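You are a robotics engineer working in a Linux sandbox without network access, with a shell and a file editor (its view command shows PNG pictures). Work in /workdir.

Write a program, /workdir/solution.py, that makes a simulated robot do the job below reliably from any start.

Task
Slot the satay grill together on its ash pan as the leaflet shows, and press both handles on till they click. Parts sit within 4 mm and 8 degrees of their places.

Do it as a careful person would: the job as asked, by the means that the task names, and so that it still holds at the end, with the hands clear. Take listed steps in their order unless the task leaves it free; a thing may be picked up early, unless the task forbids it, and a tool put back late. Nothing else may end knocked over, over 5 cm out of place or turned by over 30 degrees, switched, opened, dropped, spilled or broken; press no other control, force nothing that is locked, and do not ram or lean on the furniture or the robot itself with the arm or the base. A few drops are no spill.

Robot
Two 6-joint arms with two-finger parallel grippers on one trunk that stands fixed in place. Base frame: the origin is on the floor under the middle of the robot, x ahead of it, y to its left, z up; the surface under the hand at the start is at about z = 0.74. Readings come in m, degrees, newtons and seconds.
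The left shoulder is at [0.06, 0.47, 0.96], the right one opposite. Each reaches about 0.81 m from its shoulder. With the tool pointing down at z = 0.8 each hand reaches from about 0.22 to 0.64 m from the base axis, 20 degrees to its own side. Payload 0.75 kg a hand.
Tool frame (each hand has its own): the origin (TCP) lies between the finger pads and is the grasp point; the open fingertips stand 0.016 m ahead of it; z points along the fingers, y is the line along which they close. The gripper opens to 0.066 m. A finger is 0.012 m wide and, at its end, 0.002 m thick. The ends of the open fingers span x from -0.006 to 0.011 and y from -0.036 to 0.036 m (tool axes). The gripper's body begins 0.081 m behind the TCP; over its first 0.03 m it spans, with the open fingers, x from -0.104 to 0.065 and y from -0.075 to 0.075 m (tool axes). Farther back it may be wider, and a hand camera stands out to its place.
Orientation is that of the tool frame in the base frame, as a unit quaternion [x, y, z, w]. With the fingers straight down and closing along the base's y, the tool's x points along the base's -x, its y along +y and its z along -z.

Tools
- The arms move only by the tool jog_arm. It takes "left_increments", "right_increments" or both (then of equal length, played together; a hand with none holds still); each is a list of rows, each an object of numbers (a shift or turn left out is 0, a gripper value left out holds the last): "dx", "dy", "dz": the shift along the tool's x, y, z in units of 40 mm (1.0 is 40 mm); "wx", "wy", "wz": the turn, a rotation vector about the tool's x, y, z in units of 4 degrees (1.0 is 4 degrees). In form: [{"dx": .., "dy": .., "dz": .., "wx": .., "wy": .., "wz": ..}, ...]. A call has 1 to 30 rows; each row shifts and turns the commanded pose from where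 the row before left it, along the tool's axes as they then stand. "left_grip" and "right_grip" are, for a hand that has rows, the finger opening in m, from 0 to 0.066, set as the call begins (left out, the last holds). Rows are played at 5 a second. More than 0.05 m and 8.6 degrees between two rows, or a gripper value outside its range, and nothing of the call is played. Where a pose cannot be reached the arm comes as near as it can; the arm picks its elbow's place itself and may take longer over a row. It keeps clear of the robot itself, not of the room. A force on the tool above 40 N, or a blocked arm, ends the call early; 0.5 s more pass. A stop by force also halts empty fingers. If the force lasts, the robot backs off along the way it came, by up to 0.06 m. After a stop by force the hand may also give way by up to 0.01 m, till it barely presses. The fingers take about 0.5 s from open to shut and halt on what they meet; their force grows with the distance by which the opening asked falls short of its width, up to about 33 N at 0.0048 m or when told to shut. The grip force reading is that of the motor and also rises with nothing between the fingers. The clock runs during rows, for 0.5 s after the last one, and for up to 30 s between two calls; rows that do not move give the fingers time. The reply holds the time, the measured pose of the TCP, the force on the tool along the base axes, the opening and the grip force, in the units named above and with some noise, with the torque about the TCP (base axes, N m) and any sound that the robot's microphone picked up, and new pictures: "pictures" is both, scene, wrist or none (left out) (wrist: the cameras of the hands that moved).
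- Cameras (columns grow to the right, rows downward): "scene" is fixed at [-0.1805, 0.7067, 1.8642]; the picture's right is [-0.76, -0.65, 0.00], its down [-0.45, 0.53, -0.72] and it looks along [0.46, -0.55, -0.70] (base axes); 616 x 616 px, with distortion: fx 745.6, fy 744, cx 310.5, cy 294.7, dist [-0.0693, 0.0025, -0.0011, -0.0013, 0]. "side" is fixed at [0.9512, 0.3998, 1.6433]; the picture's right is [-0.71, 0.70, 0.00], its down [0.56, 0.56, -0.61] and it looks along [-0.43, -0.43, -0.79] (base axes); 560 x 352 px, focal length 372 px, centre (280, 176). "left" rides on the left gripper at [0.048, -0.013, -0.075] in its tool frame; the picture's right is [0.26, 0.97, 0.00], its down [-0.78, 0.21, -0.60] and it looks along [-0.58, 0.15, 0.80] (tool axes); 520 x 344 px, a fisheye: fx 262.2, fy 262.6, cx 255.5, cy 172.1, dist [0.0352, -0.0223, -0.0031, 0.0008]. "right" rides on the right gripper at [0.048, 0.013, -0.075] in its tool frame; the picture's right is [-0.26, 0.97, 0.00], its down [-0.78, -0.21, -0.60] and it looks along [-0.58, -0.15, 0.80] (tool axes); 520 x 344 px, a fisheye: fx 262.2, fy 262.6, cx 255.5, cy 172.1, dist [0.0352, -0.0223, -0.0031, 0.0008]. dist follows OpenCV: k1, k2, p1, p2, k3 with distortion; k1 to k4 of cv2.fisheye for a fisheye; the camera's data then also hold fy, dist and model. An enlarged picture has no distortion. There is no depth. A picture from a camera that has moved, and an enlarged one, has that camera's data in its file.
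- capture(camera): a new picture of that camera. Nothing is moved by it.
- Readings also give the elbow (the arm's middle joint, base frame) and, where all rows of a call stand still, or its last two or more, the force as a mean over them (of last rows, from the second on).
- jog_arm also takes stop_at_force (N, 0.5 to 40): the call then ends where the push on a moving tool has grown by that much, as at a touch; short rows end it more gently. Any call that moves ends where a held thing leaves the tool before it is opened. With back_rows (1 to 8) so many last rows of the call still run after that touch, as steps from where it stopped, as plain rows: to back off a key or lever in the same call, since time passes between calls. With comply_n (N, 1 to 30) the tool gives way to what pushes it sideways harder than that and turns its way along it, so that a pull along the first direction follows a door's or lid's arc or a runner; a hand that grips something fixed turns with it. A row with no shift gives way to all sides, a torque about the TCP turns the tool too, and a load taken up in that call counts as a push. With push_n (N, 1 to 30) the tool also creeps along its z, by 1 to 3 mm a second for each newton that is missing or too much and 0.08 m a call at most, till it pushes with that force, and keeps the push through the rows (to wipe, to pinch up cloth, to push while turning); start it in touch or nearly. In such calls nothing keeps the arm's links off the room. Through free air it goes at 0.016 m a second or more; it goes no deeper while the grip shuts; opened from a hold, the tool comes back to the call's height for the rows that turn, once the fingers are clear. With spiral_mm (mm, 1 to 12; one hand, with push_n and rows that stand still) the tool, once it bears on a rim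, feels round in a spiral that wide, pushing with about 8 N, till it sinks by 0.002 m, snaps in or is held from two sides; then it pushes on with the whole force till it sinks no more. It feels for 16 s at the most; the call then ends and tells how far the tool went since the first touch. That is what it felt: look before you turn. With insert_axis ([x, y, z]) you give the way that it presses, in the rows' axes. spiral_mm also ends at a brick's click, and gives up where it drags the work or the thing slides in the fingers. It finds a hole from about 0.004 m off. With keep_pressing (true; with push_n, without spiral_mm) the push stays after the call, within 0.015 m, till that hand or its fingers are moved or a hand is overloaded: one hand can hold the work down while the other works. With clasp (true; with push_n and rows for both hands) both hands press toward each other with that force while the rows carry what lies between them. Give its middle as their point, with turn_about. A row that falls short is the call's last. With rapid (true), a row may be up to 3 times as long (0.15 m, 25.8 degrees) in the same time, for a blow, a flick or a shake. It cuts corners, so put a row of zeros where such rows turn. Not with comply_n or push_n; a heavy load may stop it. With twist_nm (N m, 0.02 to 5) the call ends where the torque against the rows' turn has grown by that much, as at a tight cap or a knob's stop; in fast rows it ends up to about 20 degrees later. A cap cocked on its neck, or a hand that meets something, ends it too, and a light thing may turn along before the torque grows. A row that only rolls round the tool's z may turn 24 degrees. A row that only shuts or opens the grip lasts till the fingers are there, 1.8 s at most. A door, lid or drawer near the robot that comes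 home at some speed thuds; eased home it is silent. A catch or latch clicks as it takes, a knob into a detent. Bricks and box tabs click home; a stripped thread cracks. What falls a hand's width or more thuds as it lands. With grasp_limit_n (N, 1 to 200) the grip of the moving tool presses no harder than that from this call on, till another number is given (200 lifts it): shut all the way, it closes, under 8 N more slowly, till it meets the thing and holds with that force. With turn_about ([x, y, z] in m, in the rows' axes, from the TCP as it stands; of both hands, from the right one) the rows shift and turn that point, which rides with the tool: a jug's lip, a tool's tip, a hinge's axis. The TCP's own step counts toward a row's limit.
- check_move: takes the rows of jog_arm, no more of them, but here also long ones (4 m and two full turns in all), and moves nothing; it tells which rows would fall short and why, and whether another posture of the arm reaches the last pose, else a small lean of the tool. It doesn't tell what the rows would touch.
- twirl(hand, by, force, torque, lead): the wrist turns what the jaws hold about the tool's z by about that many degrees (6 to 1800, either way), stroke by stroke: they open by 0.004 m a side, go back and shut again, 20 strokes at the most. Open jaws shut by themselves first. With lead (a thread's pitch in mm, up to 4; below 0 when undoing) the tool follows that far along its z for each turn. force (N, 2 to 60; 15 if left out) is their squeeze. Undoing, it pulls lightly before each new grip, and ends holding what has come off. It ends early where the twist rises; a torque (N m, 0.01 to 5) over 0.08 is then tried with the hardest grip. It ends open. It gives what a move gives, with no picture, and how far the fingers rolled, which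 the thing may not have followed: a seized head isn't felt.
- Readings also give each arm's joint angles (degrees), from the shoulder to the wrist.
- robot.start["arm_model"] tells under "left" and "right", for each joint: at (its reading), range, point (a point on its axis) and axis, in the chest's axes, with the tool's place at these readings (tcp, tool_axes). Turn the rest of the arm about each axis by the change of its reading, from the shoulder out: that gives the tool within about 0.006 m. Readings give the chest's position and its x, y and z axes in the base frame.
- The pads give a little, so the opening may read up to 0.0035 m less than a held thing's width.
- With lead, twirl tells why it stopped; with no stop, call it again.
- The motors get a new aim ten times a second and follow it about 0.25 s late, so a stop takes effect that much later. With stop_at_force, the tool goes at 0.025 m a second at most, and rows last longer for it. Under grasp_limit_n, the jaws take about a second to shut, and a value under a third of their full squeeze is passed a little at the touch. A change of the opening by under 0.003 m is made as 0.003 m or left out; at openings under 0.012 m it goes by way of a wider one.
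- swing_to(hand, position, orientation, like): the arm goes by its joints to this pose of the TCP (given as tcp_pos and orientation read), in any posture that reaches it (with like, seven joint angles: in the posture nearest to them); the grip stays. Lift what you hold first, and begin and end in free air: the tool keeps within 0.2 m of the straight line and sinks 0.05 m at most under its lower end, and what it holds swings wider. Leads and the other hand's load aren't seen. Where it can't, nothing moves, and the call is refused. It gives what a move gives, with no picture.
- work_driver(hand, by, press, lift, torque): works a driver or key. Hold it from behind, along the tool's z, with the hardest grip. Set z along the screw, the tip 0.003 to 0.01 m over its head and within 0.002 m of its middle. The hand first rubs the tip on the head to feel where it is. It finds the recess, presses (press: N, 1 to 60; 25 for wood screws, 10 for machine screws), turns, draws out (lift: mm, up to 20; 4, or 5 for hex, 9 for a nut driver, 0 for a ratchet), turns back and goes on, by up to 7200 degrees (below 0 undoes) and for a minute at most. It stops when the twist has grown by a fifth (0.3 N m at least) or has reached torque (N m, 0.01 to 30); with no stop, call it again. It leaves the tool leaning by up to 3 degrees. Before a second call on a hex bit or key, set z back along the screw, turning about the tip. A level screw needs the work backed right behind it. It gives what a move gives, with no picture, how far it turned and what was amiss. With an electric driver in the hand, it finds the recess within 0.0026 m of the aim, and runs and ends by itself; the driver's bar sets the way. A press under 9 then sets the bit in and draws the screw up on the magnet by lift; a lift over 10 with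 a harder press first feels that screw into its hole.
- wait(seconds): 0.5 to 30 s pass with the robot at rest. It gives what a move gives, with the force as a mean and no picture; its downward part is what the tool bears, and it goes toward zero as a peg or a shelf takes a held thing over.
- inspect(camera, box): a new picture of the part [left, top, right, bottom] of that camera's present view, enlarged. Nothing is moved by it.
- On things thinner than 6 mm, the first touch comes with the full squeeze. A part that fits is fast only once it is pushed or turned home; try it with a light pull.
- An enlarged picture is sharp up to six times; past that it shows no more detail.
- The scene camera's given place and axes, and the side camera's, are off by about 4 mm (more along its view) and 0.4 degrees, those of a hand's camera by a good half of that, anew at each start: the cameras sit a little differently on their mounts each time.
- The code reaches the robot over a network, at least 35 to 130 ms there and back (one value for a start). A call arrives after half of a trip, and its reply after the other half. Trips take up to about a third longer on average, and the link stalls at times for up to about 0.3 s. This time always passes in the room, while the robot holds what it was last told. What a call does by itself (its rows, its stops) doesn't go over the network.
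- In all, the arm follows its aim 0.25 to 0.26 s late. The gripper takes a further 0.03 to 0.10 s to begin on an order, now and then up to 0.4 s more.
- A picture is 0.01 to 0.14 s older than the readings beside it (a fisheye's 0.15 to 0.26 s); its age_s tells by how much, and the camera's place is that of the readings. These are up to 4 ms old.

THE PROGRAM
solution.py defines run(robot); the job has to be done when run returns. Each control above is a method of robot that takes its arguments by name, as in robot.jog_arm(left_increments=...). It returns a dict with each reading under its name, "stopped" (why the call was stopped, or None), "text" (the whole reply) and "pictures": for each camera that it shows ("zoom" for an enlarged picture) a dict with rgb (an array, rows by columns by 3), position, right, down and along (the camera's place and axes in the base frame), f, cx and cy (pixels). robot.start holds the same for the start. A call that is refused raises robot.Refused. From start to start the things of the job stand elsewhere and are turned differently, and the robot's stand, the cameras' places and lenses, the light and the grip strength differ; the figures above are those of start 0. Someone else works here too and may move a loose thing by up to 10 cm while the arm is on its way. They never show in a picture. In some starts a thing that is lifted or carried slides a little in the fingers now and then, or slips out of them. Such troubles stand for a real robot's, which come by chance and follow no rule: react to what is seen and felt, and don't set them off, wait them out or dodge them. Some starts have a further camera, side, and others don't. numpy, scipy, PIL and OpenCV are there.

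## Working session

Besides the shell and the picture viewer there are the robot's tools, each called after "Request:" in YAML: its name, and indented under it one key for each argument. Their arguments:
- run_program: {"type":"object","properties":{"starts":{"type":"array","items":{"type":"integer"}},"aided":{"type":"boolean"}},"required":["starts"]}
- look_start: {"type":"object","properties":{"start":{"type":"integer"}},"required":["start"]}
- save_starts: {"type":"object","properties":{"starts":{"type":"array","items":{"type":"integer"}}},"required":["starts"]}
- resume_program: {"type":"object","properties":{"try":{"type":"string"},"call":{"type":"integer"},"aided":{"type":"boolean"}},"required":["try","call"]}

Start 0 reads:
t: 0.0
left_tcp_pos: [0.281, 0.0729, 1.0666]
left_orientation: [0.001, 1.0, 0.005, -0.003]
left_force: [0.7, 0.7, -0.7]
left_ft_torque: [0.03, 0.02, 0.02]
left_width: 0.066
left_finger_force: 0.0
left_joint angles: [60.9, 20.4, 0.0, 60.8, 0.0, 99.5, 60.8]
left_elbow: [0.138, 0.3301, 1.2209]
right_tcp_pos: [0.4191, -0.2929, 1.034]
right_orientation: [-0.001, 1.0, -0.003, -0.004]
right_force: [0.2, -0.7, 0.6]
right_ft_torque: [-0.04, 0.06, 0.01]
right_width: 0.066
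right_finger_force: 0.0
right_joint angles: [26.3, 8.5, 0.0, 84.2, 0.0, 88.0, 26.1]
right_elbow: [0.1519, -0.4242, 1.2477]
chest position: [0.0001, 0.0, 0.96]
chest axes: [[1.0, 0.0, 0.0], [0.0, 1.0, 0.0], [0.0, 0.0, 1.0]]
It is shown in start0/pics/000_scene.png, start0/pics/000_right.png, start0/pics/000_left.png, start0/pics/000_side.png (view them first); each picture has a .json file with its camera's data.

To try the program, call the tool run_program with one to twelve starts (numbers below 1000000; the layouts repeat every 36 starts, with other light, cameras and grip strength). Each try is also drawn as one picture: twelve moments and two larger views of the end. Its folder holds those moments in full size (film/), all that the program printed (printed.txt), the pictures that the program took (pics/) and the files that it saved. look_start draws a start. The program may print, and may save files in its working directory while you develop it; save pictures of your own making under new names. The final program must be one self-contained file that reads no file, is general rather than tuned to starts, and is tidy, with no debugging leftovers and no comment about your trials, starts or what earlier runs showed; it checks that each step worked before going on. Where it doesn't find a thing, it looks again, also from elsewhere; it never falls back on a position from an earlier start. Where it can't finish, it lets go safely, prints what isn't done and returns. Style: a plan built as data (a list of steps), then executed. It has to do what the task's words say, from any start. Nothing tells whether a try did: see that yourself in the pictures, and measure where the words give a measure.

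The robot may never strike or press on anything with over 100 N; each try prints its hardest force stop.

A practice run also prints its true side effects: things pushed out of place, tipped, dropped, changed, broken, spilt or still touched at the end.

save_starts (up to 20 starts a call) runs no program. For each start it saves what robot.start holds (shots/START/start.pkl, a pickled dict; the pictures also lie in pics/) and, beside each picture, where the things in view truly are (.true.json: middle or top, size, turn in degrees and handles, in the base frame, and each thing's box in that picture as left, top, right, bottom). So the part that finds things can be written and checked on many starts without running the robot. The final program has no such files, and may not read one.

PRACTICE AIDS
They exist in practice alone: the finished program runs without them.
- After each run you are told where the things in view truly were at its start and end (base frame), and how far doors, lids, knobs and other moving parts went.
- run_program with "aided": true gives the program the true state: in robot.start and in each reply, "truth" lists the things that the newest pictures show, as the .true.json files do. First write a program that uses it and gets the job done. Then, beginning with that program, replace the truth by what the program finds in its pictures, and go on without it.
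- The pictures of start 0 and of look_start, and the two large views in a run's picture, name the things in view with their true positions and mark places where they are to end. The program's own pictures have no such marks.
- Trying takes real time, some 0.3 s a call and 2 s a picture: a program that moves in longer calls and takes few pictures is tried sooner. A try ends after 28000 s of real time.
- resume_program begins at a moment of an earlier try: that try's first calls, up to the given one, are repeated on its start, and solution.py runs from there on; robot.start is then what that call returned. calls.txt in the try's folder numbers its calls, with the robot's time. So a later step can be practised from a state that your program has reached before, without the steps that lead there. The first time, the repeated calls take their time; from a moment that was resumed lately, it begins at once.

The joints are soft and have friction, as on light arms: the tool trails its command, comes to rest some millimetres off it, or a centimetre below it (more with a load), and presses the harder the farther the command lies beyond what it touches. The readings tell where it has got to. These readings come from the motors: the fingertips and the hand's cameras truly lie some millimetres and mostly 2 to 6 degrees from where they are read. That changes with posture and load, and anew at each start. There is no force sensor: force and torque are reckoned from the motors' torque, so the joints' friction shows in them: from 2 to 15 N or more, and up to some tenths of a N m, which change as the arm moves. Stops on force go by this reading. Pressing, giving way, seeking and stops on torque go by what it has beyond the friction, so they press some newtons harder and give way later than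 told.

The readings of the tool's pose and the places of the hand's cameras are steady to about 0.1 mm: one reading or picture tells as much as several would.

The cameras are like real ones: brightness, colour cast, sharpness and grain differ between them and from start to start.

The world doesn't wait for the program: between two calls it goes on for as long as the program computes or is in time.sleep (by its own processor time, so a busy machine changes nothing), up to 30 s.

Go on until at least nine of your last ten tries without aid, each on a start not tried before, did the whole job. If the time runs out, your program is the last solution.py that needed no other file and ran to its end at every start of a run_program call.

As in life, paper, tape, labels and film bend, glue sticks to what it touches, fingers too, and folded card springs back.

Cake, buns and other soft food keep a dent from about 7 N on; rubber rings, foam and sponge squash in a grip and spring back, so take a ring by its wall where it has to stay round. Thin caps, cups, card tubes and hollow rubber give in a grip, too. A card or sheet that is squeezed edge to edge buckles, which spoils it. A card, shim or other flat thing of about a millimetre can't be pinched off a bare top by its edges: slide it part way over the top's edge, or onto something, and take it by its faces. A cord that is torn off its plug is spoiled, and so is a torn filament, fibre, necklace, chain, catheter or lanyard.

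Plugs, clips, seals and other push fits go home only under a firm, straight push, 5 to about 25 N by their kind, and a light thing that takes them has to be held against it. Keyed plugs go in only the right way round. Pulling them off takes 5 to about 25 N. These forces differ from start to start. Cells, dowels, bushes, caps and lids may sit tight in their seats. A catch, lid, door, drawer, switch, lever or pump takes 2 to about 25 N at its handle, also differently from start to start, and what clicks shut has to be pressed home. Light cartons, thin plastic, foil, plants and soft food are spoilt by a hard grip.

```bash
cd /workdir; ls -laR . | head -50; for f in start0/pics/*.json; do echo $f; cat $f; echo; done; nproc; free -g; python3 -c "import cv2, scipy, numpy; print(cv2.__version__, scipy.__version__, numpy.__version__)"; pip list 2>/dev/null
```

```text
.:
total 16
drwxr-xr-x  4 agent agent 4096 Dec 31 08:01 .
drwxr-xr-x 22 root  root  4096 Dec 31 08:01 ..
drwxr-xr-x  2 agent agent 4096 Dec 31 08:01 pics
drwxr-xr-x  3 agent agent 4096 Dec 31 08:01 start0

./pics:
total 8
drwxr-xr-x 2 agent agent 4096 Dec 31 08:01 .
drwxr-xr-x 4 agent agent 4096 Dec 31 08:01 ..

./start0:
total 12
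drwxr-xr-x 3 agent agent 4096 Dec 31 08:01 .
drwxr-xr-x 4 agent agent 4096 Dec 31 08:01 ..
drwxr-xr-x 2 agent agent 4096 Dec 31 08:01 pics

./start0/pics:
total 1332
drwxr-xr-x 2 agent agent   4096 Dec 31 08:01 .
drwxr-xr-x 3 agent agent   4096 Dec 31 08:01 ..
-rw-r--r-- 1 agent agent    274 Jan  1  1970 000_left.json
-rw-r--r-- 1 agent agent 265677 Jan  1  1970 000_left.png
-rw-r--r-- 1 agent agent    277 Jan  1  1970 000_right.json
-rw-r--r-- 1 agent agent 283036 Jan  1  1970 000_right.png
-rw-r--r-- 1 agent agent    280 Jan  1  1970 000_scene.json
-rw-r--r-- 1 agent agent 486721 Jan  1  1970 000_scene.png
-rw-r--r-- 1 agent agent    198 Jan  1  1970 000_side.json
-rw-r--r-- 1 agent agent 295948 Jan  1  1970 000_side.png
start0/pics/000_left.json
{"position": [0.2349, 0.0595, 1.1413], "right": [-0.2552, 0.9669, 0.0089], "down": [0.7781, 0.1999, 0.5955], "along": [0.574, 0.1589, -0.8033], "f": 262.2, "cx": 255.5, "cy": 172.1, "fy": 262.6, "dist": [0.0352, -0.0223, -0.0031, 0.0008], "model": "fisheye", "age_s": 0.209}
start0/pics/000_right.json
{"position": [0.3723, -0.2807, 1.1097], "right": [0.2538, 0.9672, -0.0094], "down": [0.7811, -0.1992, 0.5918], "along": [0.5706, -0.1575, -0.806], "f": 262.2, "cx": 255.5, "cy": 172.1, "fy": 262.6, "dist": [0.0352, -0.0223, -0.0031, 0.0008], "model": "fisheye", "age_s": 0.227}
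start0/pics/000_scene.json
{"position": [-0.1805, 0.7067, 1.8642], "right": [-0.7618, -0.6478, 0.0], "down": [-0.4525, 0.5321, -0.7156], "along": [0.4636, -0.5452, -0.6985], "f": 745.6, "cx": 310.5, "cy": 294.7, "fy": 744.0, "dist": [-0.0693, 0.0025, -0.0011, -0.0013, 0], "model": "radial", "age_s": 0.072}
start0/pics/000_side.json
{"position": [0.9512, 0.3998, 1.6433], "right": [-0.7097, 0.7045, 0.0], "down": [0.5598, 0.5639, -0.6072], "along": [-0.4278, -0.4309, -0.7946], "f": 371.9, "cx": 280.0, "cy": 176.0, "age_s": 0.108}
2
               total        used        free      shared  buff/cache   available
Mem:               3           0           3           0           0           3
Swap:              0           0           0
4.12.0 1.16.1 2.3.5
```

View /workdir/start0/pics/000_scene.png

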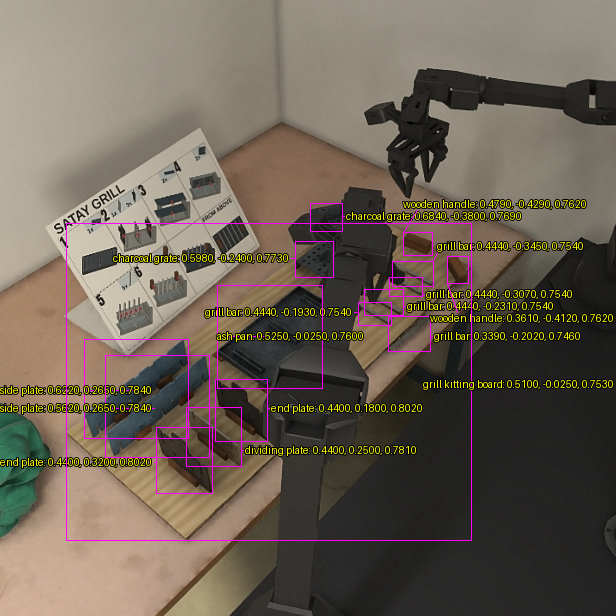

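View /workdir/start0/pics/000_right.png

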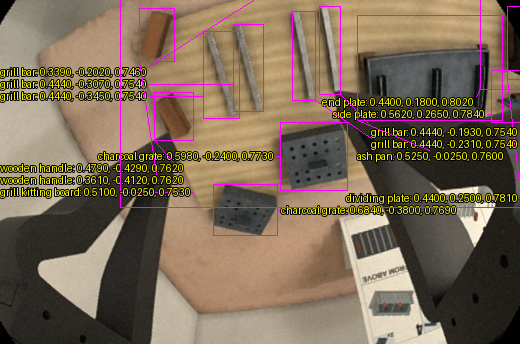

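View /workdir/start0/pics/000_left.png

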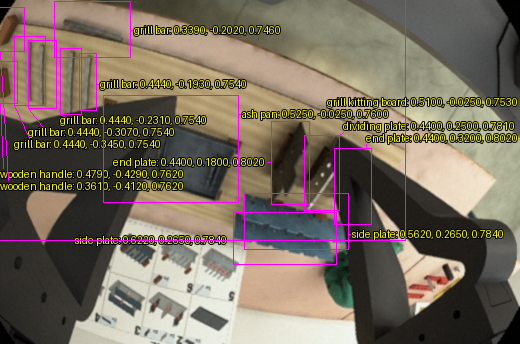

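View /workdir/start0/pics/000_side.png

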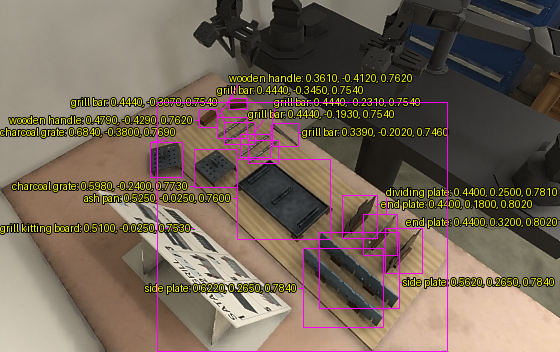

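Request:
save_starts:
  starts: [0,1,2,3,4,5,6,7,8,9,10,11,12,13,14,15,16,17]

```text
shots/0: start.pkl, pics/000_scene.true.json, pics/000_right.true.json, pics/000_left.true.json, pics/000_side.true.json
shots/1: start.pkl, pics/000_scene.true.json, pics/000_right.true.json, pics/000_left.true.json, pics/000_side.true.json
shots/2: start.pkl, pics/000_scene.true.json, pics/000_right.true.json, pics/000_left.true.json, pics/000_side.true.json
shots/3: start.pkl, pics/000_scene.true.json, pics/000_right.true.json, pics/000_left.true.json, pics/000_side.true.json
shots/4: start.pkl, pics/000_scene.true.json, pics/000_right.true.json, pics/000_left.true.json, pics/000_side.true.json
shots/5: start.pkl, pics/000_scene.true.json, pics/000_right.true.json, pics/000_left.true.json, pics/000_side.true.json
shots/6: start.pkl, pics/000_scene.true.json, pics/000_right.true.json, pics/000_left.true.json, pics/000_side.true.json
shots/7: start.pkl, pics/000_scene.true.json, pics/000_right.true.json, pics/000_left.true.json, pics/000_side.true.json
shots/8: start.pkl, pics/000_scene.true.json, pics/000_right.true.json, pics/000_left.true.json, pics/000_side.true.json
shots/9: start.pkl, pics/000_scene.true.json, pics/000_right.true.json, pics/000_left.true.json, pics/000_side.true.json
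shots/10: start.pkl, pics/000_scene.true.json, pics/000_right.true.json, pics/000_left.true.json, pics/000_side.true.json
shots/11: start.pkl, pics/000_scene.true.json, pics/000_right.true.json, pics/000_left.true.json, pics/000_side.true.json
shots/12: start.pkl, pics/000_scene.true.json, pics/000_right.true.json, pics/000_left.true.json, pics/000_side.true.json
shots/13: start.pkl, pics/000_scene.true.json, pics/000_right.true.json, pics/000_left.true.json, pics/000_side.true.json
shots/14: start.pkl, pics/000_scene.true.json, pics/000_right.true.json, pics/000_left.true.json, pics/000_side.true.json
shots/15: start.pkl, pics/000_scene.true.json, pics/000_right.true.json, pics/000_left.true.json, pics/000_side.true.json
shots/16: start.pkl, pics/000_scene.true.json, pics/000_right.true.json, pics/000_left.true.json, pics/000_side.true.json
shots/17: start.pkl, pics/000_scene.true.json, pics/000_right.true.json, pics/000_left.true.json, pics/000_side.true.json
```

```bash
cd /workdir; cat > solution.py <<'EOF'
import numpy as np, pickle
from PIL import Image
def run(robot):
    s=robot.start
    print({k:v for k,v in s.items() if k not in('pictures',)})
    for i,b in enumerate([[40,120,270,360],[50,180,160,290],[130,130,240,240],[85,250,195,360],[160,190,270,300],[70,330,280,510]]):
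        r=robot.inspect(camera='scene',box=b)
        Image.fromarray(r['pictures']['zoom']['rgb']).save(f'z{i}.png')
        print(r['text'], r['pictures']['zoom']['rgb'].shape)
EOF
```

```text
(no output)
```

Request:
run_program:
  starts: [0]
  aided: true

```text
start 0: the program ran to its end; ended at 2 s after 6 calls; force stops 0; side effects: none; picture: runs/002_start0/film.png
truly, at the start (base frame, m): end plate middle [0.44, 0.18, 0.802], turned -90.0 degrees; end plate middle [0.44, 0.32, 0.802], turned -90.0 degrees; dividing plate middle [0.44, 0.25, 0.781], turned -90.0 degrees; side plate middle [0.622, 0.265, 0.784], turned -90.0 degrees; side plate middle [0.562, 0.265, 0.784], turned -90.0 degrees; charcoal grate middle [0.598, -0.24, 0.773], turned -90.0 degrees; charcoal grate middle [0.684, -0.38, 0.769], turned -121.0 degrees; grill bar middle [0.444, -0.193, 0.754], turned -90.0 degrees; grill bar middle [0.444, -0.231, 0.754], turned -90.0 degrees; grill bar middle [0.339, -0.202, 0.746], turned -5.0 degrees; grill bar middle [0.444, -0.307, 0.754], turned -90.0 degrees; grill bar middle [0.444, -0.345, 0.754], turned -90.0 degrees; wooden handle middle [0.479, -0.429, 0.762], turned 98.0 degrees; wooden handle middle [0.361, -0.412, 0.762], turned -125.0 degrees; ash pan middle [0.525, -0.025, 0.76], turned -90.0 degrees; grill kitting board middle [0.51, -0.025, 0.753], turned -90.0 degrees
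truly, at the end (base frame, m): end plate middle [0.44, 0.18, 0.802], turned -90.0 degrees; end plate middle [0.44, 0.32, 0.802], turned -90.0 degrees; dividing plate middle [0.44, 0.25, 0.781], turned -90.0 degrees; side plate middle [0.622, 0.265, 0.784], turned -90.0 degrees; side plate middle [0.562, 0.265, 0.784], turned -90.0 degrees; charcoal grate middle [0.598, -0.24, 0.773], turned -90.0 degrees; charcoal grate middle [0.684, -0.38, 0.769], turned -121.0 degrees; grill bar middle [0.444, -0.193, 0.754], turned -90.0 degrees; grill bar middle [0.444, -0.231, 0.754], turned -90.0 degrees; grill bar middle [0.339, -0.202, 0.746], turned -5.0 degrees; grill bar middle [0.444, -0.307, 0.754], turned -90.0 degrees; grill bar middle [0.444, -0.345, 0.754], turned -90.0 degrees; wooden handle middle [0.479, -0.429, 0.762], turned 98.0 degrees; wooden handle middle [0.361, -0.412, 0.762], turned -125.0 degrees; ash pan middle [0.525, -0.025, 0.76], turned -90.0 degrees; grill kitting board middle [0.51, -0.025, 0.753], turned -90.0 degrees
 -0.345, 0.754], 'size': [0.008, 0.124, 0.008], 'yaw': -90.0, 'tilt': 0, 'foot_top_z': [0.75, 0.758]}, {'name': 'wooden handle', 'centre': [0.479, -0.429, 0.762], 'size': [0.022, 0.06, 0.024], 'yaw': 98.0, 'tilt': 0, 'foot_top_z': [0.75, 0.774]}, {'name': 'wooden handle', 'centre': [0.361, -0.412, 0.762], 'size': [0.022, 0.06, 0.024], 'yaw': -125.0, 'tilt': 0, 'foot_top_z': [0.75, 0.774]}, {'name': 'ash pan', 'centre': [0.525, -0.025, 0.76], 'size': [0.244, 0.132, 0.02], 'yaw': -90.0, 'tilt': 0, 'foot_top_z': [0.75, 0.77]}, {'name': 'grill kitting board', 'centre': [0.51, -0.025, 0.753], 'size': [0.86, 0.32, 0.026], 'yaw': -90.0, 'tilt': 0, 'foot_top_z': [0.74, 0.766]}], 'arm_model': {'left': {'at': [60.93, 20.37, 0.0, 60.81, -0.01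, 99.49, 60.79], 'range': [[-175.0, 175.0], [-104.0, 70.0], [0.0, 0.0], [2.0, 178.0], [-175.0, 175.0], [-105.0, 126.0], [-175.0, 175.0]], 'point': [[0.06, 0.47, -0.048], [0.06, 0.47, 0.0], [0.06, 0.47, 0.0], [0.1378, 0.33, 0.2605], [0.2339, 0.1572, 0.2912], [0.2819, 0.0708, 0.3065], [0.2813, 0.0719, 0.2018]], 'axis': [[0.0, 0.0, -1.0], [0.874, 0.4859, 0.0], [0.0, 0.0, 0.0], [0.874, 0.4859, 0.0], [-0.4801, 0.8637, -0.1534], [0.874, 0.4859, 0.0002], [0.0055, -0.0103, 0.9999]], 'slides': [False, False, False, False, False, False, False], 'tcp': [0.2809, 0.0729, 0.1068], 'tool_axes': [[-1.0, 0.0017, 0.0048], [0.0017, 0.9999, 0.0103], [-0.0047, 0.0103, -0.9999]]}, 'right': {'at': [26.25, 8.47, 0.0, 84.24, -0.04, 87.96, 26.14], 'range': [[-175.0, 175.0], [-104.0, 70.0], [0.0, 0.0], [2.0, 178.0], [-175.0, 175.0], [-105.0, 126.0], [-175.0, 175.0]], 'point': [[0.06, -0.47, -0.0481], [0.06, -0.47, 0.0], [0.06, -0.47, 0.0], [0.1524, -0.4244, 0.288], [0.3316, -0.336, 0.2785], [0.4212, -0.2919, 0.2738], [0.4201, -0.2925, 0.169]], 'axis': [[0.0, 0.0, 1.0], [-0.4423, 0.8969, 0.0], [0.0, 0.0, 0.0], [-0.4423, 0.8969, 0.0], [0.8959, 0.4418, -0.0473], [-0.4423, 0.8968, -0.0006], [-0.0102, -0.0058, -0.9999]], 'slides': [False, False, False, False, False, False, False], 'tcp': [0.4192, -0.293, 0.0741], 'tool_axes': [[-1.0, -0.0011, 0.0095], [-0.0012, 1.0, -0.0058], [-0.0094, -0.0058, -0.9999]]}}}
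2.53 times; it has an f, cx and cy of its own (616, 616, 3)
5.51 times; it has an f, cx and cy of its own (616, 616, 3)
5.54 times; it has an f, cx and cy of its own (616, 616, 3)
5.54 times; it has an f, cx and cy of its own (616, 616, 3)
5.57 times; it has an f, cx and cy of its own (616, 616, 3)
2.89 times; it has an f, cx and cy of its own (616, 616, 3)
```

```bash
cd /workdir; ls -R runs/002_start0 | head -50; cat shots/0/pics/000_scene.true.json | python3 -c "
import json,sys
d=json.load(sys.stdin)
for t in (d if isinstance(d,list) else d.items()): print(t)"; head -c 1500 runs/002_start0/printed.txt; cat runs/002_start0/calls.txt
```

```text
runs/002_start0:
calls.txt
film
film.png
pics
printed.txt
solution.py
z0.png
z1.png
z2.png
z3.png
z4.png
z5.png

runs/002_start0/film:
00_0s.png
01_0s.png
02_0s.png
03_0s.png
04_0s.png
05_0s.png
06_2s.png
07_2s.png
08_2s.png
09_2s.png
10_2s.png
11_2s.png

runs/002_start0/pics:
000_left.json
000_left.png
000_right.json
000_right.png
000_scene.json
000_scene.png
000_side.json
000_side.png
001_zoom.json
001_zoom.png
002_zoom.json
002_zoom.png
003_zoom.json
003_zoom.png
004_zoom.json
004_zoom.png
005_zoom.json
005_zoom.png
006_zoom.json
006_zoom.png
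('time_s', 0.0)
('things', [{'name': 'end plate', 'centre': [0.44, 0.18, 0.802], 'size': [0.003, 0.125, 0.104], 'yaw': -90.0, 'tilt': 0, 'foot_top_z': [0.75, 0.854], 'box': [215, 379, 267, 441]}, {'name': 'end plate', 'centre': [0.44, 0.32, 0.802], 'size': [0.003, 0.125, 0.104], 'yaw': -90.0, 'tilt': 0, 'foot_top_z': [0.75, 0.854], 'box': [156, 427, 212, 493]}, {'name': 'dividing plate', 'centre': [0.44, 0.25, 0.781], 'size': [0.003, 0.125, 0.062], 'yaw': -90.0, 'tilt': 0, 'foot_top_z': [0.75, 0.812], 'box': [186, 407, 241, 466]}, {'name': 'side plate', 'centre': [0.622, 0.265, 0.784], 'size': [0.232, 0.003, 0.068], 'yaw': -90.0, 'tilt': 0, 'foot_top_z': [0.75, 0.818], 'box': [84, 339, 188, 438]}, {'name': 'side plate', 'centre': [0.562, 0.265, 0.784], 'size': [0.232, 0.003, 0.068], 'yaw': -90.0, 'tilt': 0, 'foot_top_z': [0.75, 0.818], 'box': [105, 355, 209, 457]}, {'name': 'charcoal grate', 'centre': [0.598, -0.24, 0.773], 'size': [0.094, 0.088, 0.047], 'yaw': -90.0, 'tilt': 0, 'foot_top_z': [0.75, 0.797], 'box': [295, 241, 333, 277]}, {'name': 'charcoal grate', 'centre': [0.684, -0.38, 0.769], 'size': [0.094, 0.088, 0.047], 'yaw': -121.0, 'tilt': 7, 'foot_top_z': [0.74, 0.797], 'box': [310, 203, 342, 231]}, {'name': 'grill bar', 'centre': [0.444, -0.193, 0.754], 'size': [0.008, 0.124, 0.008], 'yaw': -90.0, 'tilt': 0, 'foot_top_z': [0.75, 0.758], 'box': [358, 302, 391, 325]}, {'name': 'grill bar', 'centre': [0.444, -0.231, 0.754], 'size': [0.008, 0.124, 0.008], 'yaw': -90.0, 'tilt': 0, 'foot_top_z': [0.75, 0.758], 'box': [364, 289, 403, 315]}, {'name': 'grill bar', 'centre': [0.339, -0.202, 0.746], 'size': [0.008, 0.124, 0.008], 'yaw': -5.0, 'tilt': 51, 'foot_top_z': [0.74, 0.751], 'box': [388, 316, 430, 351]}, {'name': 'grill bar', 'centre': [0.444, -0.307, 0.754], 'size':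 [0.008, 0.124, 0.008], 'yaw': -90.0, 'tilt': 0, 'foot_top_z': [0.75, 0.758], 'box': [389, 277, 422, 296]}, {'name': 'grill bar', 'centre': [0.444, -0.345, 0.754], 'size': [0.008, 0.124, 0.008], 'yaw': -90.0, 'tilt': 0, 'foot_top_z': [0.75, 0.758], 'box': [392, 261, 433, 286]}, {'name': 'wooden handle', 'centre': [0.479, -0.429, 0.762], 'size': [0.022, 0.06, 0.024], 'yaw': 98.0, 'tilt': 0, 'foot_top_z': [0.75, 0.774], 'box': [403, 232, 432, 255]}, {'name': 'wooden handle', 'centre': [0.361, -0.412, 0.762], 'size': [0.022, 0.06, 0.024], 'yaw': -125.0, 'tilt': 0, 'foot_top_z': [0.75, 0.774], 'box': [447, 256, 468, 283]}, {'name': 'ash pan', 'centre': [0.525, -0.025, 0.76], 'size': [0.244, 0.132, 0.02], 'yaw': -90.0, 'tilt': 0, 'foot_top_z': [0.75, 0.77], 'box': [217, 285, 322, 388]}, {'name': 'grill kitting board', 'centre': [0.51, -0.025, 0.753], 'size': [0.86, 0.32, 0.026], 'yaw': -90.0, 'tilt': 0, 'foot_top_z': [0.74, 0.766], 'box': [66, 223, 471, 540]}])
{'stopped': None, 'text': 't: 0.0\nleft_tcp_pos: [0.281, 0.0729, 1.0666]\nleft_orientation: [0.001, 1.0, 0.005, -0.003]\nleft_force: [0.7, 0.7, -0.7]\nleft_ft_torque: [0.03, 0.02, 0.02]\nleft_width: 0.066\nleft_finger_force: 0.0\nleft_joint angles: [60.9, 20.4, 0.0, 60.8, 0.0, 99.5, 60.8]\nleft_elbow: [0.138, 0.3301, 1.2209]\nright_tcp_pos: [0.4191, -0.2929, 1.034]\nright_orientation: [-0.001, 1.0, -0.003, -0.004]\nright_force: [0.2, -0.7, 0.6]\nright_ft_torque: [-0.04, 0.06, 0.01]\nright_width: 0.066\nright_finger_force: 0.0\nright_joint angles: [26.3, 8.5, 0.0, 84.2, 0.0, 88.0, 26.1]\nright_elbow: [0.1519, -0.4242, 1.2477]\nchest position: [0.0001, 0.0, 0.96]\nchest axes: [[1.0, 0.0, 0.0], [0.0, 1.0, 0.0], [0.0, 0.0, 1.0]]', 't': 0.0, 'left_tcp_pos': [0.281, 0.0729, 1.0666], 'left_orientation': [0.001, 1.0, 0.005, -0.003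], 'left_force': [0.7, 0.7, -0.7], 'left_ft_torque': [0.03, 0.02, 0.02], 'left_width': 0.066, 'left_finger_force': 0.0, 'left_joint angles': [60.9, 20.4, 0.0, 60.8, 0.0, 99.5, 60.8], 'left_elbow': [0.138, 0.3301, 1.2209], 'right_tcp_pos': [0.4191, -0.2929, 1.034], 'right_orientation': [-0.001, 1.0, -0.003, -0.004], 'right_force': [0.2, -0.7, 0.6], 'right_ft_torque': [-0.04, 0.06, 0.01], 'right_width': 0.066, 'right_finger_force': 0.0, 'right_joint angles': [26.3, 8.5, 0.0, 84.2, 0.0, 88.0, 26.1], 'right_elbow': [0.1519, -0.4242, 1.2477], 'chest position': [0.0001, 0.0, 0.96], 'chest axes': [[1.0, 0.0, 0.0], [0.0, 1.0, 0.0], [0.0, 0.0, 1.0]], 'truth': [{'name1 0.1 s inspect
2 0.4 s inspect
3 0.7 s inspect
4 1.0 s inspect
5 1.4 s inspect
6 1.7 s inspect
```

View /workdir/runs/002_start0/z0.png

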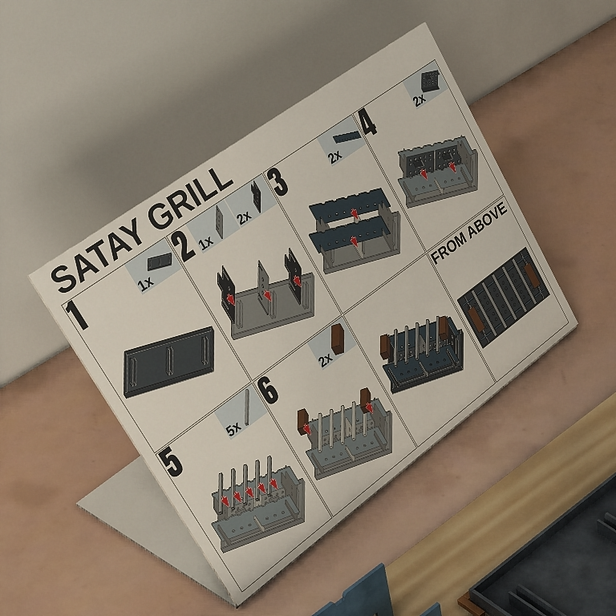

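```bash
cd /workdir; cat runs/002_start0/pics/001_zoom.json; echo; cat runs/002_start0/pics/002_zoom.json; mkdir -p v; cat > rect.py <<'EOF'
import json,cv2,numpy as np
def cam(i):
    j=json.load(open(f'runs/002_start0/pics/00{i}_zoom.json'))
    R=np.array([j['right'],j['down'],j['along']]);K=np.array([[j['f'],0,j['cx']],[0,j['f'],j['cy']],[0,0,1]])
    return K@R,cv2.imread(f'runs/002_start0/z{i-1}.png')
P0,_=cam(1)
src=np.float32([[29,274],[423,23],[578,325],[238,606]]);W,H=1600,1100
Hh=cv2.getPerspectiveTransform(src,np.float32([[0,0],[W,0],[W,H],[0,H]]))
out=None
for i in range(1,6):
    P,im=cam(i)
    M=Hh@P0@np.linalg.inv(P)
    w=cv2.warpPerspective(im,M,(W,H),flags=cv2.INTER_CUBIC);m=cv2.erode(cv2.warpPerspective(np.ones(im.shape[:2],np.uint8),M,(W,H)),np.ones((9,9)))
    if out is None: out=w
    else: out[m>0]=w[m>0]
cv2.imwrite('v/leaf.png',np.clip((out/255.)**0.7*280,0,255).astype(np.uint8))
EOF
python3 rect.py
```

```text
{"position": [-0.1805, 0.7067, 1.8642], "right": [-0.7618, -0.6478, 0.0], "down": [-0.4525, 0.5321, -0.7156], "along": [0.4636, -0.5452, -0.6985], "f": 1889.7, "cx": 705.8, "cy": 448.3, "age_s": 0.095}
{"position": [-0.1805, 0.7067, 1.8642], "right": [-0.7618, -0.6478, 0.0], "down": [-0.4525, 0.5321, -0.7156], "along": [0.4636, -0.5452, -0.6985], "f": 4105.6, "cx": 1446.5, "cy": 639.6, "age_s": 0.071}
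```

View /workdir/v/leaf.png

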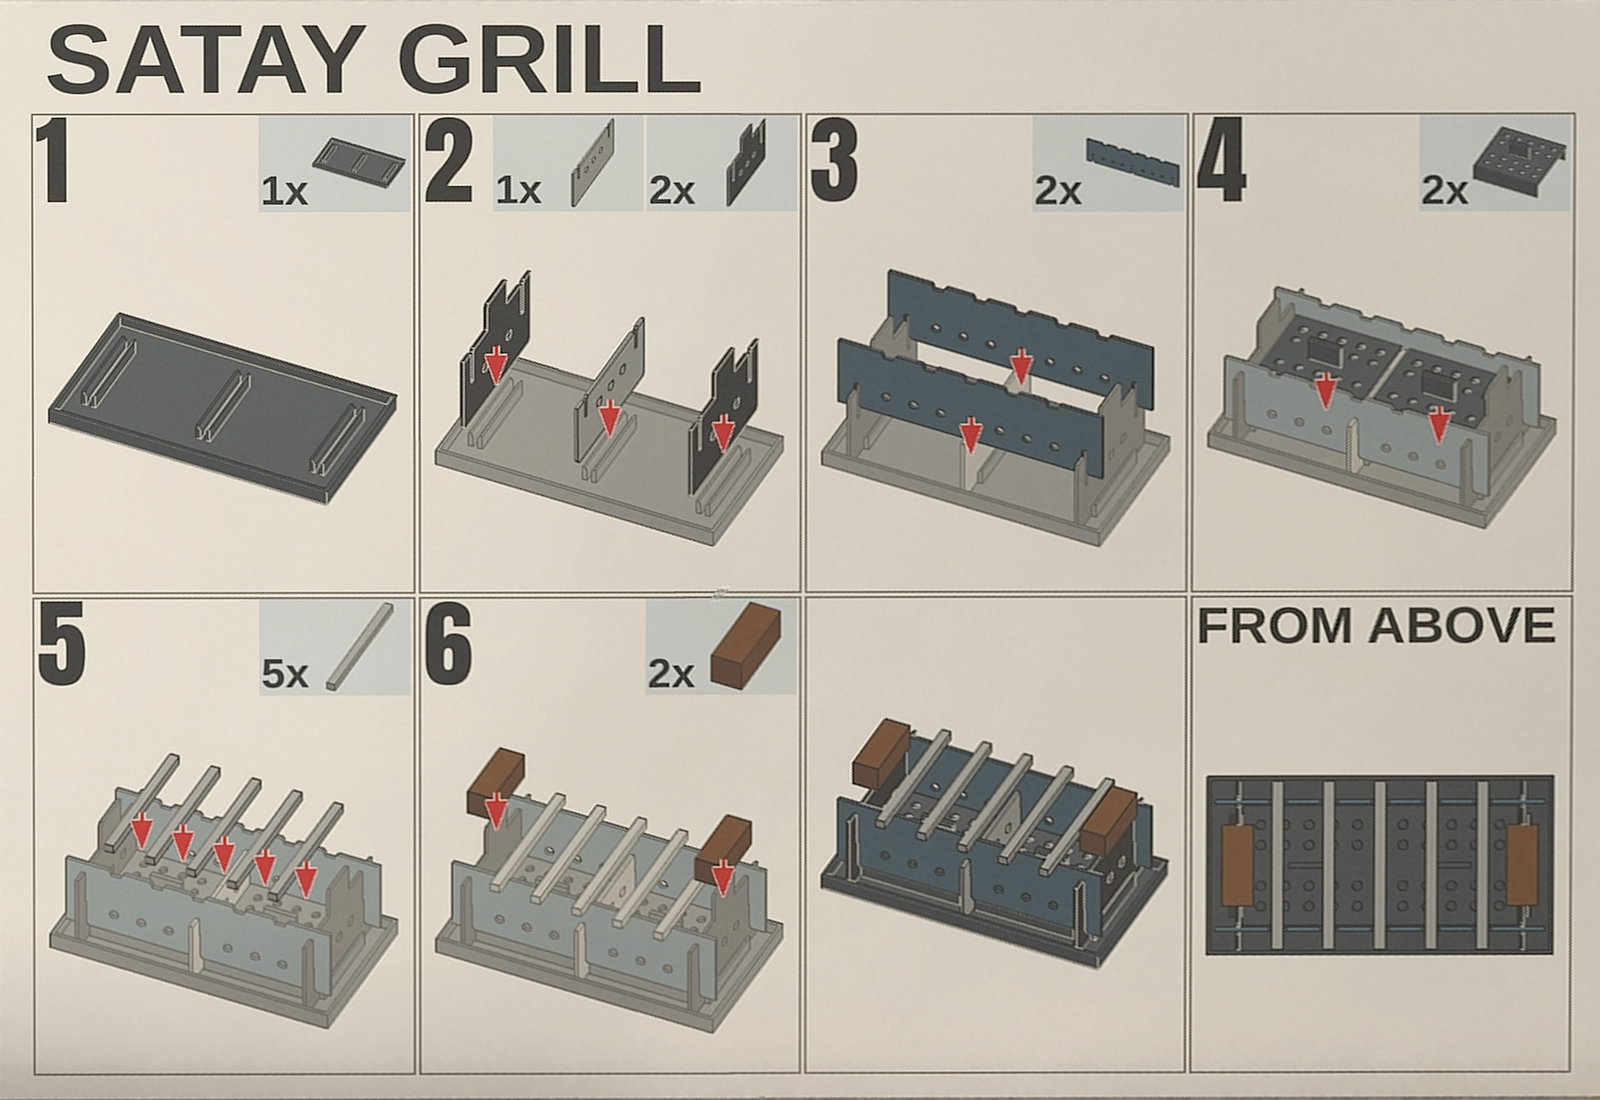

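```bash
cd /workdir; cat > ls_truth.py <<'EOF'
import json,glob,pickle,numpy as np,sys
for s in range(18):
    d=pickle.load(open(f'shots/{s}/start.pkl','rb'))
    T={}
    for f in glob.glob(f'shots/{s}/pics/*.true.json'):
        for t in json.load(open(f))['things']: T[(t['name'],tuple(t['centre']))]=t
    T=list(T.values())
    b=[t for t in T if 'board' in t['name']][0];p=[t for t in T if 'pan' in t['name']][0]
    a=np.radians(b['yaw']+90);R=np.array([[np.cos(a),np.sin(a)],[-np.sin(a),np.cos(a)]])
    print(s,'board',b['centre'],b['yaw'],b['size'],'pan',p['centre'],p['yaw'],p['size'],list(d['pictures']),d['pictures']['scene']['position'],d['chest position'])
    o=[]
    for t in sorted(T,key=lambda t:t['name']):
        if t is b or t is p: continue
        q=R@(np.array(t['centre'][:2])-b['centre'][:2])
        o.append(f"{t['name'].split()[0][:4]}({q[0]*1e3:.0f},{q[1]*1e3:.0f},{t['yaw']-b['yaw']:.0f}"+(f",T{t['tilt']}" if t['tilt'] else '')+')')
    print('    ',' '.join(o))
EOF
python3 ls_truth.py
python3 -c "
import pickle,numpy as np,cv2
ims=[cv2.resize(pickle.load(open(f'shots/{s}/start.pkl','rb'))['pictures']['scene']['rgb'],(500,500)) for s in range(1,13)]
cv2.imwrite('v/a.png',np.vstack([np.hstack(ims[i:i+4]) for i in (0,4,8)])[:,:,::-1])"
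```

```text
0 board [0.51, -0.025, 0.753] -90.0 [0.86, 0.32, 0.026] pan [0.525, -0.025, 0.76] -90.0 [0.244, 0.132, 0.02] ['scene', 'right', 'left', 'side'] [-0.1805  0.7067  1.8642] [0.0001, 0.0, 0.96]
     char(88,-215,0) char(174,-355,-31,T7) divi(-70,275,0) end(-70,205,0) end(-70,345,0) gril(-66,-168,0) gril(-66,-206,0) gril(-171,-177,85,T51) gril(-66,-282,0) gril(-66,-320,0) side(112,290,0) side(52,290,0) wood(-31,-404,188) wood(-149,-387,-35)
1 board [0.51, -0.025, 0.753] -90.0 [0.86, 0.32, 0.026] pan [0.525, -0.025, 0.76] -90.0 [0.244, 0.132, 0.02] ['scene', 'right', 'left', 'side'] [-0.4565  1.0337  1.8538] [-0.0, -0.0002, 0.9601]
     char(74,-205,20) char(38,-383,88) divi(-70,275,0) end(-70,205,0) end(-70,345,0) gril(-66,-168,0) gril(-177,-377,-89,T180) gril(-66,-244,0) gril(-66,-282,0) gril(113,-367,96) side(112,290,0) side(52,290,0) wood(-176,-269,161,T13) wood(-102,-408,265)
2 board [0.51, -0.025, 0.753] -90.0 [0.86, 0.32, 0.026] pan [0.525, -0.025, 0.76] -90.0 [0.244, 0.132, 0.02] ['scene', 'right', 'left', 'side'] [-0.3539  0.8471  2.1419] [0.0001, 0.0001, 0.9599]
     char(99,-227,-46) char(132,-365,-5,T7) divi(-70,275,0) end(-70,205,0) end(-70,345,0) gril(-59,-193,170) gril(-45,-440,1) gril(-173,-191,-87,T90) gril(-66,-282,0) gril(-30,-324,8) side(112,290,0) side(52,290,0) wood(-170,-337,-45,T16) wood(22,-392,182)
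3 board [0.56, -0.025, 0.753] -90.0 [0.86, 0.32, 0.026] pan [0.575, -0.025, 0.76] -90.0 [0.244, 0.132, 0.02] ['scene', 'right', 'left', 'side'] [0.3772 0.743  1.3954] [-0.0, -0.0001, 0.96]
     char(54,-215,-24) char(126,-372,17) divi(-70,275,0) end(-70,205,0) end(-70,345,0) gril(-104,-165,126) gril(159,-176,87) gril(-84,-255,2) gril(-113,-280,179) gril(-66,-320,0) side(112,290,0) side(52,290,0) wood(0,-398,200) wood(-102,-444,60,T13)
4 board [0.56, -0.025, 0.753] -90.0 [0.86, 0.32, 0.026] pan [0.575, -0.025, 0.76] -90.0 [0.244, 0.132, 0.02] ['scene', 'right', 'left', 'side'] [0.298  0.7002 1.4521] [0.0, -0.0001, 0.9599]
     char(119,-232,-82) char(88,-345,0) divi(-70,275,0) end(-70,205,0) end(-70,345,0) gril(67,-441,18,T18) gril(-124,-159,116) gril(-66,-244,0) gril(-66,-282,0) gril(-102,-322,194) side(112,290,0) side(52,290,0) wood(-43,-412,64) wood(-117,-443,269,T14)
5 board [0.51, -0.025, 0.753] -90.0 [0.86, 0.32, 0.026] pan [0.525, -0.025, 0.76] -90.0 [0.244, 0.132, 0.02] ['scene', 'right', 'left', 'side'] [0.1947 0.6283 1.4903] [-0.0002, 0.0001, 0.96]
     char(88,-215,0) char(59,-358,-83) divi(-70,275,0) end(-70,205,0) end(-70,345,0) gril(-66,-168,0) gril(-66,-206,0) gril(-66,-244,0) gril(-116,-270,0) gril(-171,-161,75,T20) side(112,290,0) side(52,290,0) wood(-85,-331,143) wood(-17,-461,-35,T90)
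6 board [0.56, -0.025, 0.753] -90.0 [0.86, 0.32, 0.026] pan [0.575, -0.025, 0.76] -90.0 [0.244, 0.132, 0.02] ['scene', 'right', 'left', 'side'] [0.2829 1.0307 1.6963] [0.0002, 0.0001, 0.9599]
     char(88,-215,0) char(161,-409,-29,T7) divi(-70,275,0) end(-70,205,0) end(-70,345,0) gril(-32,-233,-5) gril(-66,-206,0) gril(-179,-232,82,T90) gril(-66,-282,0) gril(-66,-320,0) side(112,290,0) side(52,290,0) wood(-36,-443,-57,T14) wood(43,-343,254)
7 board [0.46, -0.075, 0.753] -90.0 [0.86, 0.32, 0.026] pan [0.475, -0.075, 0.76] -90.0 [0.244, 0.132, 0.02] ['scene', 'right', 'left', 'side'] [-0.3071  0.9838  2.059 ] [-0.0001, 0.0001, 0.96]
     char(76,-204,-82) char(129,-433,58,T7) divi(-70,275,0) end(-70,205,0) end(-70,345,0) gril(-135,-162,7) gril(-66,-206,0) gril(-76,-257,177) gril(-66,-282,0) gril(-66,-320,0) side(112,290,0) side(52,290,0) wood(-17,-435,268,T19) wood(-120,-383,125)
8 board [0.46, -0.075, 0.753] -90.0 [0.86, 0.32, 0.026] pan [0.475, -0.075, 0.76] -90.0 [0.244, 0.132, 0.02] ['scene', 'right', 'left', 'side'] [ 0.8028 -0.4368  1.6774] [-0.0002, -0.0, 0.96]
     char(88,-215,0) char(88,-345,0) divi(-70,275,0) end(-70,205,0) end(-70,345,0) gril(-66,-168,0) gril(-66,-206,0) gril(152,-321,88) gril(4,-298,99) gril(-164,-358,63,T17) side(112,290,0) side(52,290,0) wood(1,-409,222) wood(-55,-267,-18)
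9 board [0.51, -0.025, 0.753] -90.0 [0.86, 0.32, 0.026] pan [0.525, -0.025, 0.76] -90.0 [0.244, 0.132, 0.02] ['scene', 'right', 'left', 'side'] [0.6696 0.5331 1.6828] [0.0, -0.0002, 0.96]
     char(78,-261,183) char(127,-430,143,T7) divi(-70,275,0) end(-70,205,0) end(-70,345,0) gril(-66,-168,0) gril(-75,-418,-39) gril(-177,-232,85,T90) gril(-166,-427,-86) gril(-71,-281,188) side(112,290,0) side(52,290,0) wood(176,-265,154,T13) wood(70,-172,204)
10 board [0.46, -0.025, 0.753] -90.0 [0.86, 0.32, 0.026] pan [0.475, -0.025, 0.76] -90.0 [0.244, 0.132, 0.02] ['scene', 'right', 'left', 'side'] [-0.0487  1.0003  2.1658] [-0.0001, 0.0, 0.9599]
     char(88,-215,0) char(89,-441,-81,T7) divi(-70,275,0) end(-70,205,0) end(-70,345,0) gril(-172,-268,268) gril(-159,-419,46) gril(-66,-244,0) gril(-64,-176,-6) gril(175,-376,-87) side(112,290,0) side(52,290,0) wood(-48,-347,186) wood(-118,-315,265)
11 board [0.51, -0.025, 0.753] -90.0 [0.86, 0.32, 0.026] pan [0.525, -0.025, 0.76] -90.0 [0.244, 0.132, 0.02] ['scene', 'right', 'left', 'side'] [0.3887 0.5199 1.671 ] [0.0001, 0.0, 0.96]
     char(88,-215,0) char(138,-336,241) divi(-70,275,0) end(-70,205,0) end(-70,345,0) gril(-175,-387,89,T90) gril(15,-443,-71,T8) gril(-157,-155,260) gril(-120,-257,177) gril(-66,-320,0) side(112,290,0) side(52,290,0) wood(-27,-271,-83) wood(-107,-389,265)
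12 board [0.51, -0.025, 0.753] -90.0 [0.86, 0.32, 0.026] pan [0.525, -0.025, 0.76] -90.0 [0.244, 0.132, 0.02] ['scene', 'right', 'left', 'side'] [-0.0279  0.6934  1.8474] [-0.0002, 0.0, 0.96]
     char(88,-215,0) char(60,-331,86) divi(-70,275,0) end(-70,205,0) end(-70,345,0) gril(-66,-168,0) gril(-66,-206,0) gril(-66,-244,0) gril(-170,-257,78,T23) gril(-152,-422,259) side(112,290,0) side(52,290,0) wood(63,-437,216,T20) wood(-92,-400,125)
13 board [0.51, -0.025, 0.753] -90.0 [0.86, 0.32, 0.026] pan [0.525, -0.025, 0.76] -90.0 [0.244, 0.132, 0.02] ['scene', 'right', 'left', 'side'] [0.0675 0.6133 1.9528] [-0.0001, -0.0, 0.9601]
     char(116,-237,108) char(98,-397,12) divi(-70,275,0) end(-70,205,0) end(-70,345,0) gril(-175,-422,72,T16) gril(-100,-332,-2) gril(-66,-244,0) gril(-182,-231,-84,T180) gril(-150,-121,164) side(112,290,0) side(52,290,0) wood(-25,-455,-64,T90) wood(-96,-385,90)
14 board [0.51, -0.025, 0.753] -90.0 [0.86, 0.32, 0.026] pan [0.525, -0.025, 0.76] -90.0 [0.244, 0.132, 0.02] ['scene', 'right', 'left', 'side'] [0.1696 0.872  1.7797] [-0.0002, -0.0, 0.9601]
     char(88,-215,0) char(88,-345,0) divi(-70,275,0) end(-70,205,0) end(-70,345,0) gril(-66,-168,0) gril(-169,-310,105,T22) gril(85,-141,182) gril(-84,-213,178) gril(24,-251,88) side(112,290,0) side(52,290,0) wood(1,-368,115) wood(156,-402,90)
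15 board [0.46, -0.025, 0.753] -90.0 [0.86, 0.32, 0.026] pan [0.475, -0.025, 0.76] -90.0 [0.244, 0.132, 0.02] ['scene', 'right', 'left', 'side'] [-0.7336  1.2394  2.2619] [0.0001, 0.0002, 0.96]
     char(72,-261,3) char(175,-392,85,T8) divi(-70,275,0) end(-70,205,0) end(-70,345,0) gril(-158,-167,82) gril(-44,-436,72,T9) gril(-54,-243,118) gril(-169,-315,268,T90) gril(-66,-320,0) side(112,290,0) side(52,290,0) wood(-94,-155,-8) wood(57,-364,150)
16 board [0.51, -0.025, 0.753] -90.0 [0.86, 0.32, 0.026] pan [0.525, -0.025, 0.76] -90.0 [0.244, 0.132, 0.02] ['scene', 'right', 'left', 'side'] [-0.3185  0.7188  2.3164] [-0.0001, 0.0001, 0.96]
     char(109,-219,219) char(129,-409,-39,T7) divi(-70,275,0) end(-70,205,0) end(-70,345,0) gril(-66,-168,0) gril(-89,-254,177) gril(-174,-398,55,T11) gril(-66,-282,0) gril(26,-410,254) side(112,290,0) side(52,290,0) wood(-43,-348,241) wood(-25,-213,3)
17 board [0.51, -0.025, 0.753] -90.0 [0.86, 0.32, 0.026] pan [0.525, -0.025, 0.76] -90.0 [0.244, 0.132, 0.02] ['scene', 'right', 'left', 'side'] [-0.181   0.692   2.3017] [-0.0, 0.0001, 0.9601]
     char(88,-215,0) char(88,-345,0) divi(-70,275,0) end(-70,205,0) end(-70,345,0) gril(-66,-168,0) gril(-169,-231,67,T17) gril(-66,-244,0) gril(66,-433,162,T26) gril(-66,-320,0) side(112,290,0) side(52,290,0) wood(-144,-442,38,T16) wood(-194,-350,-88,T90)
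```

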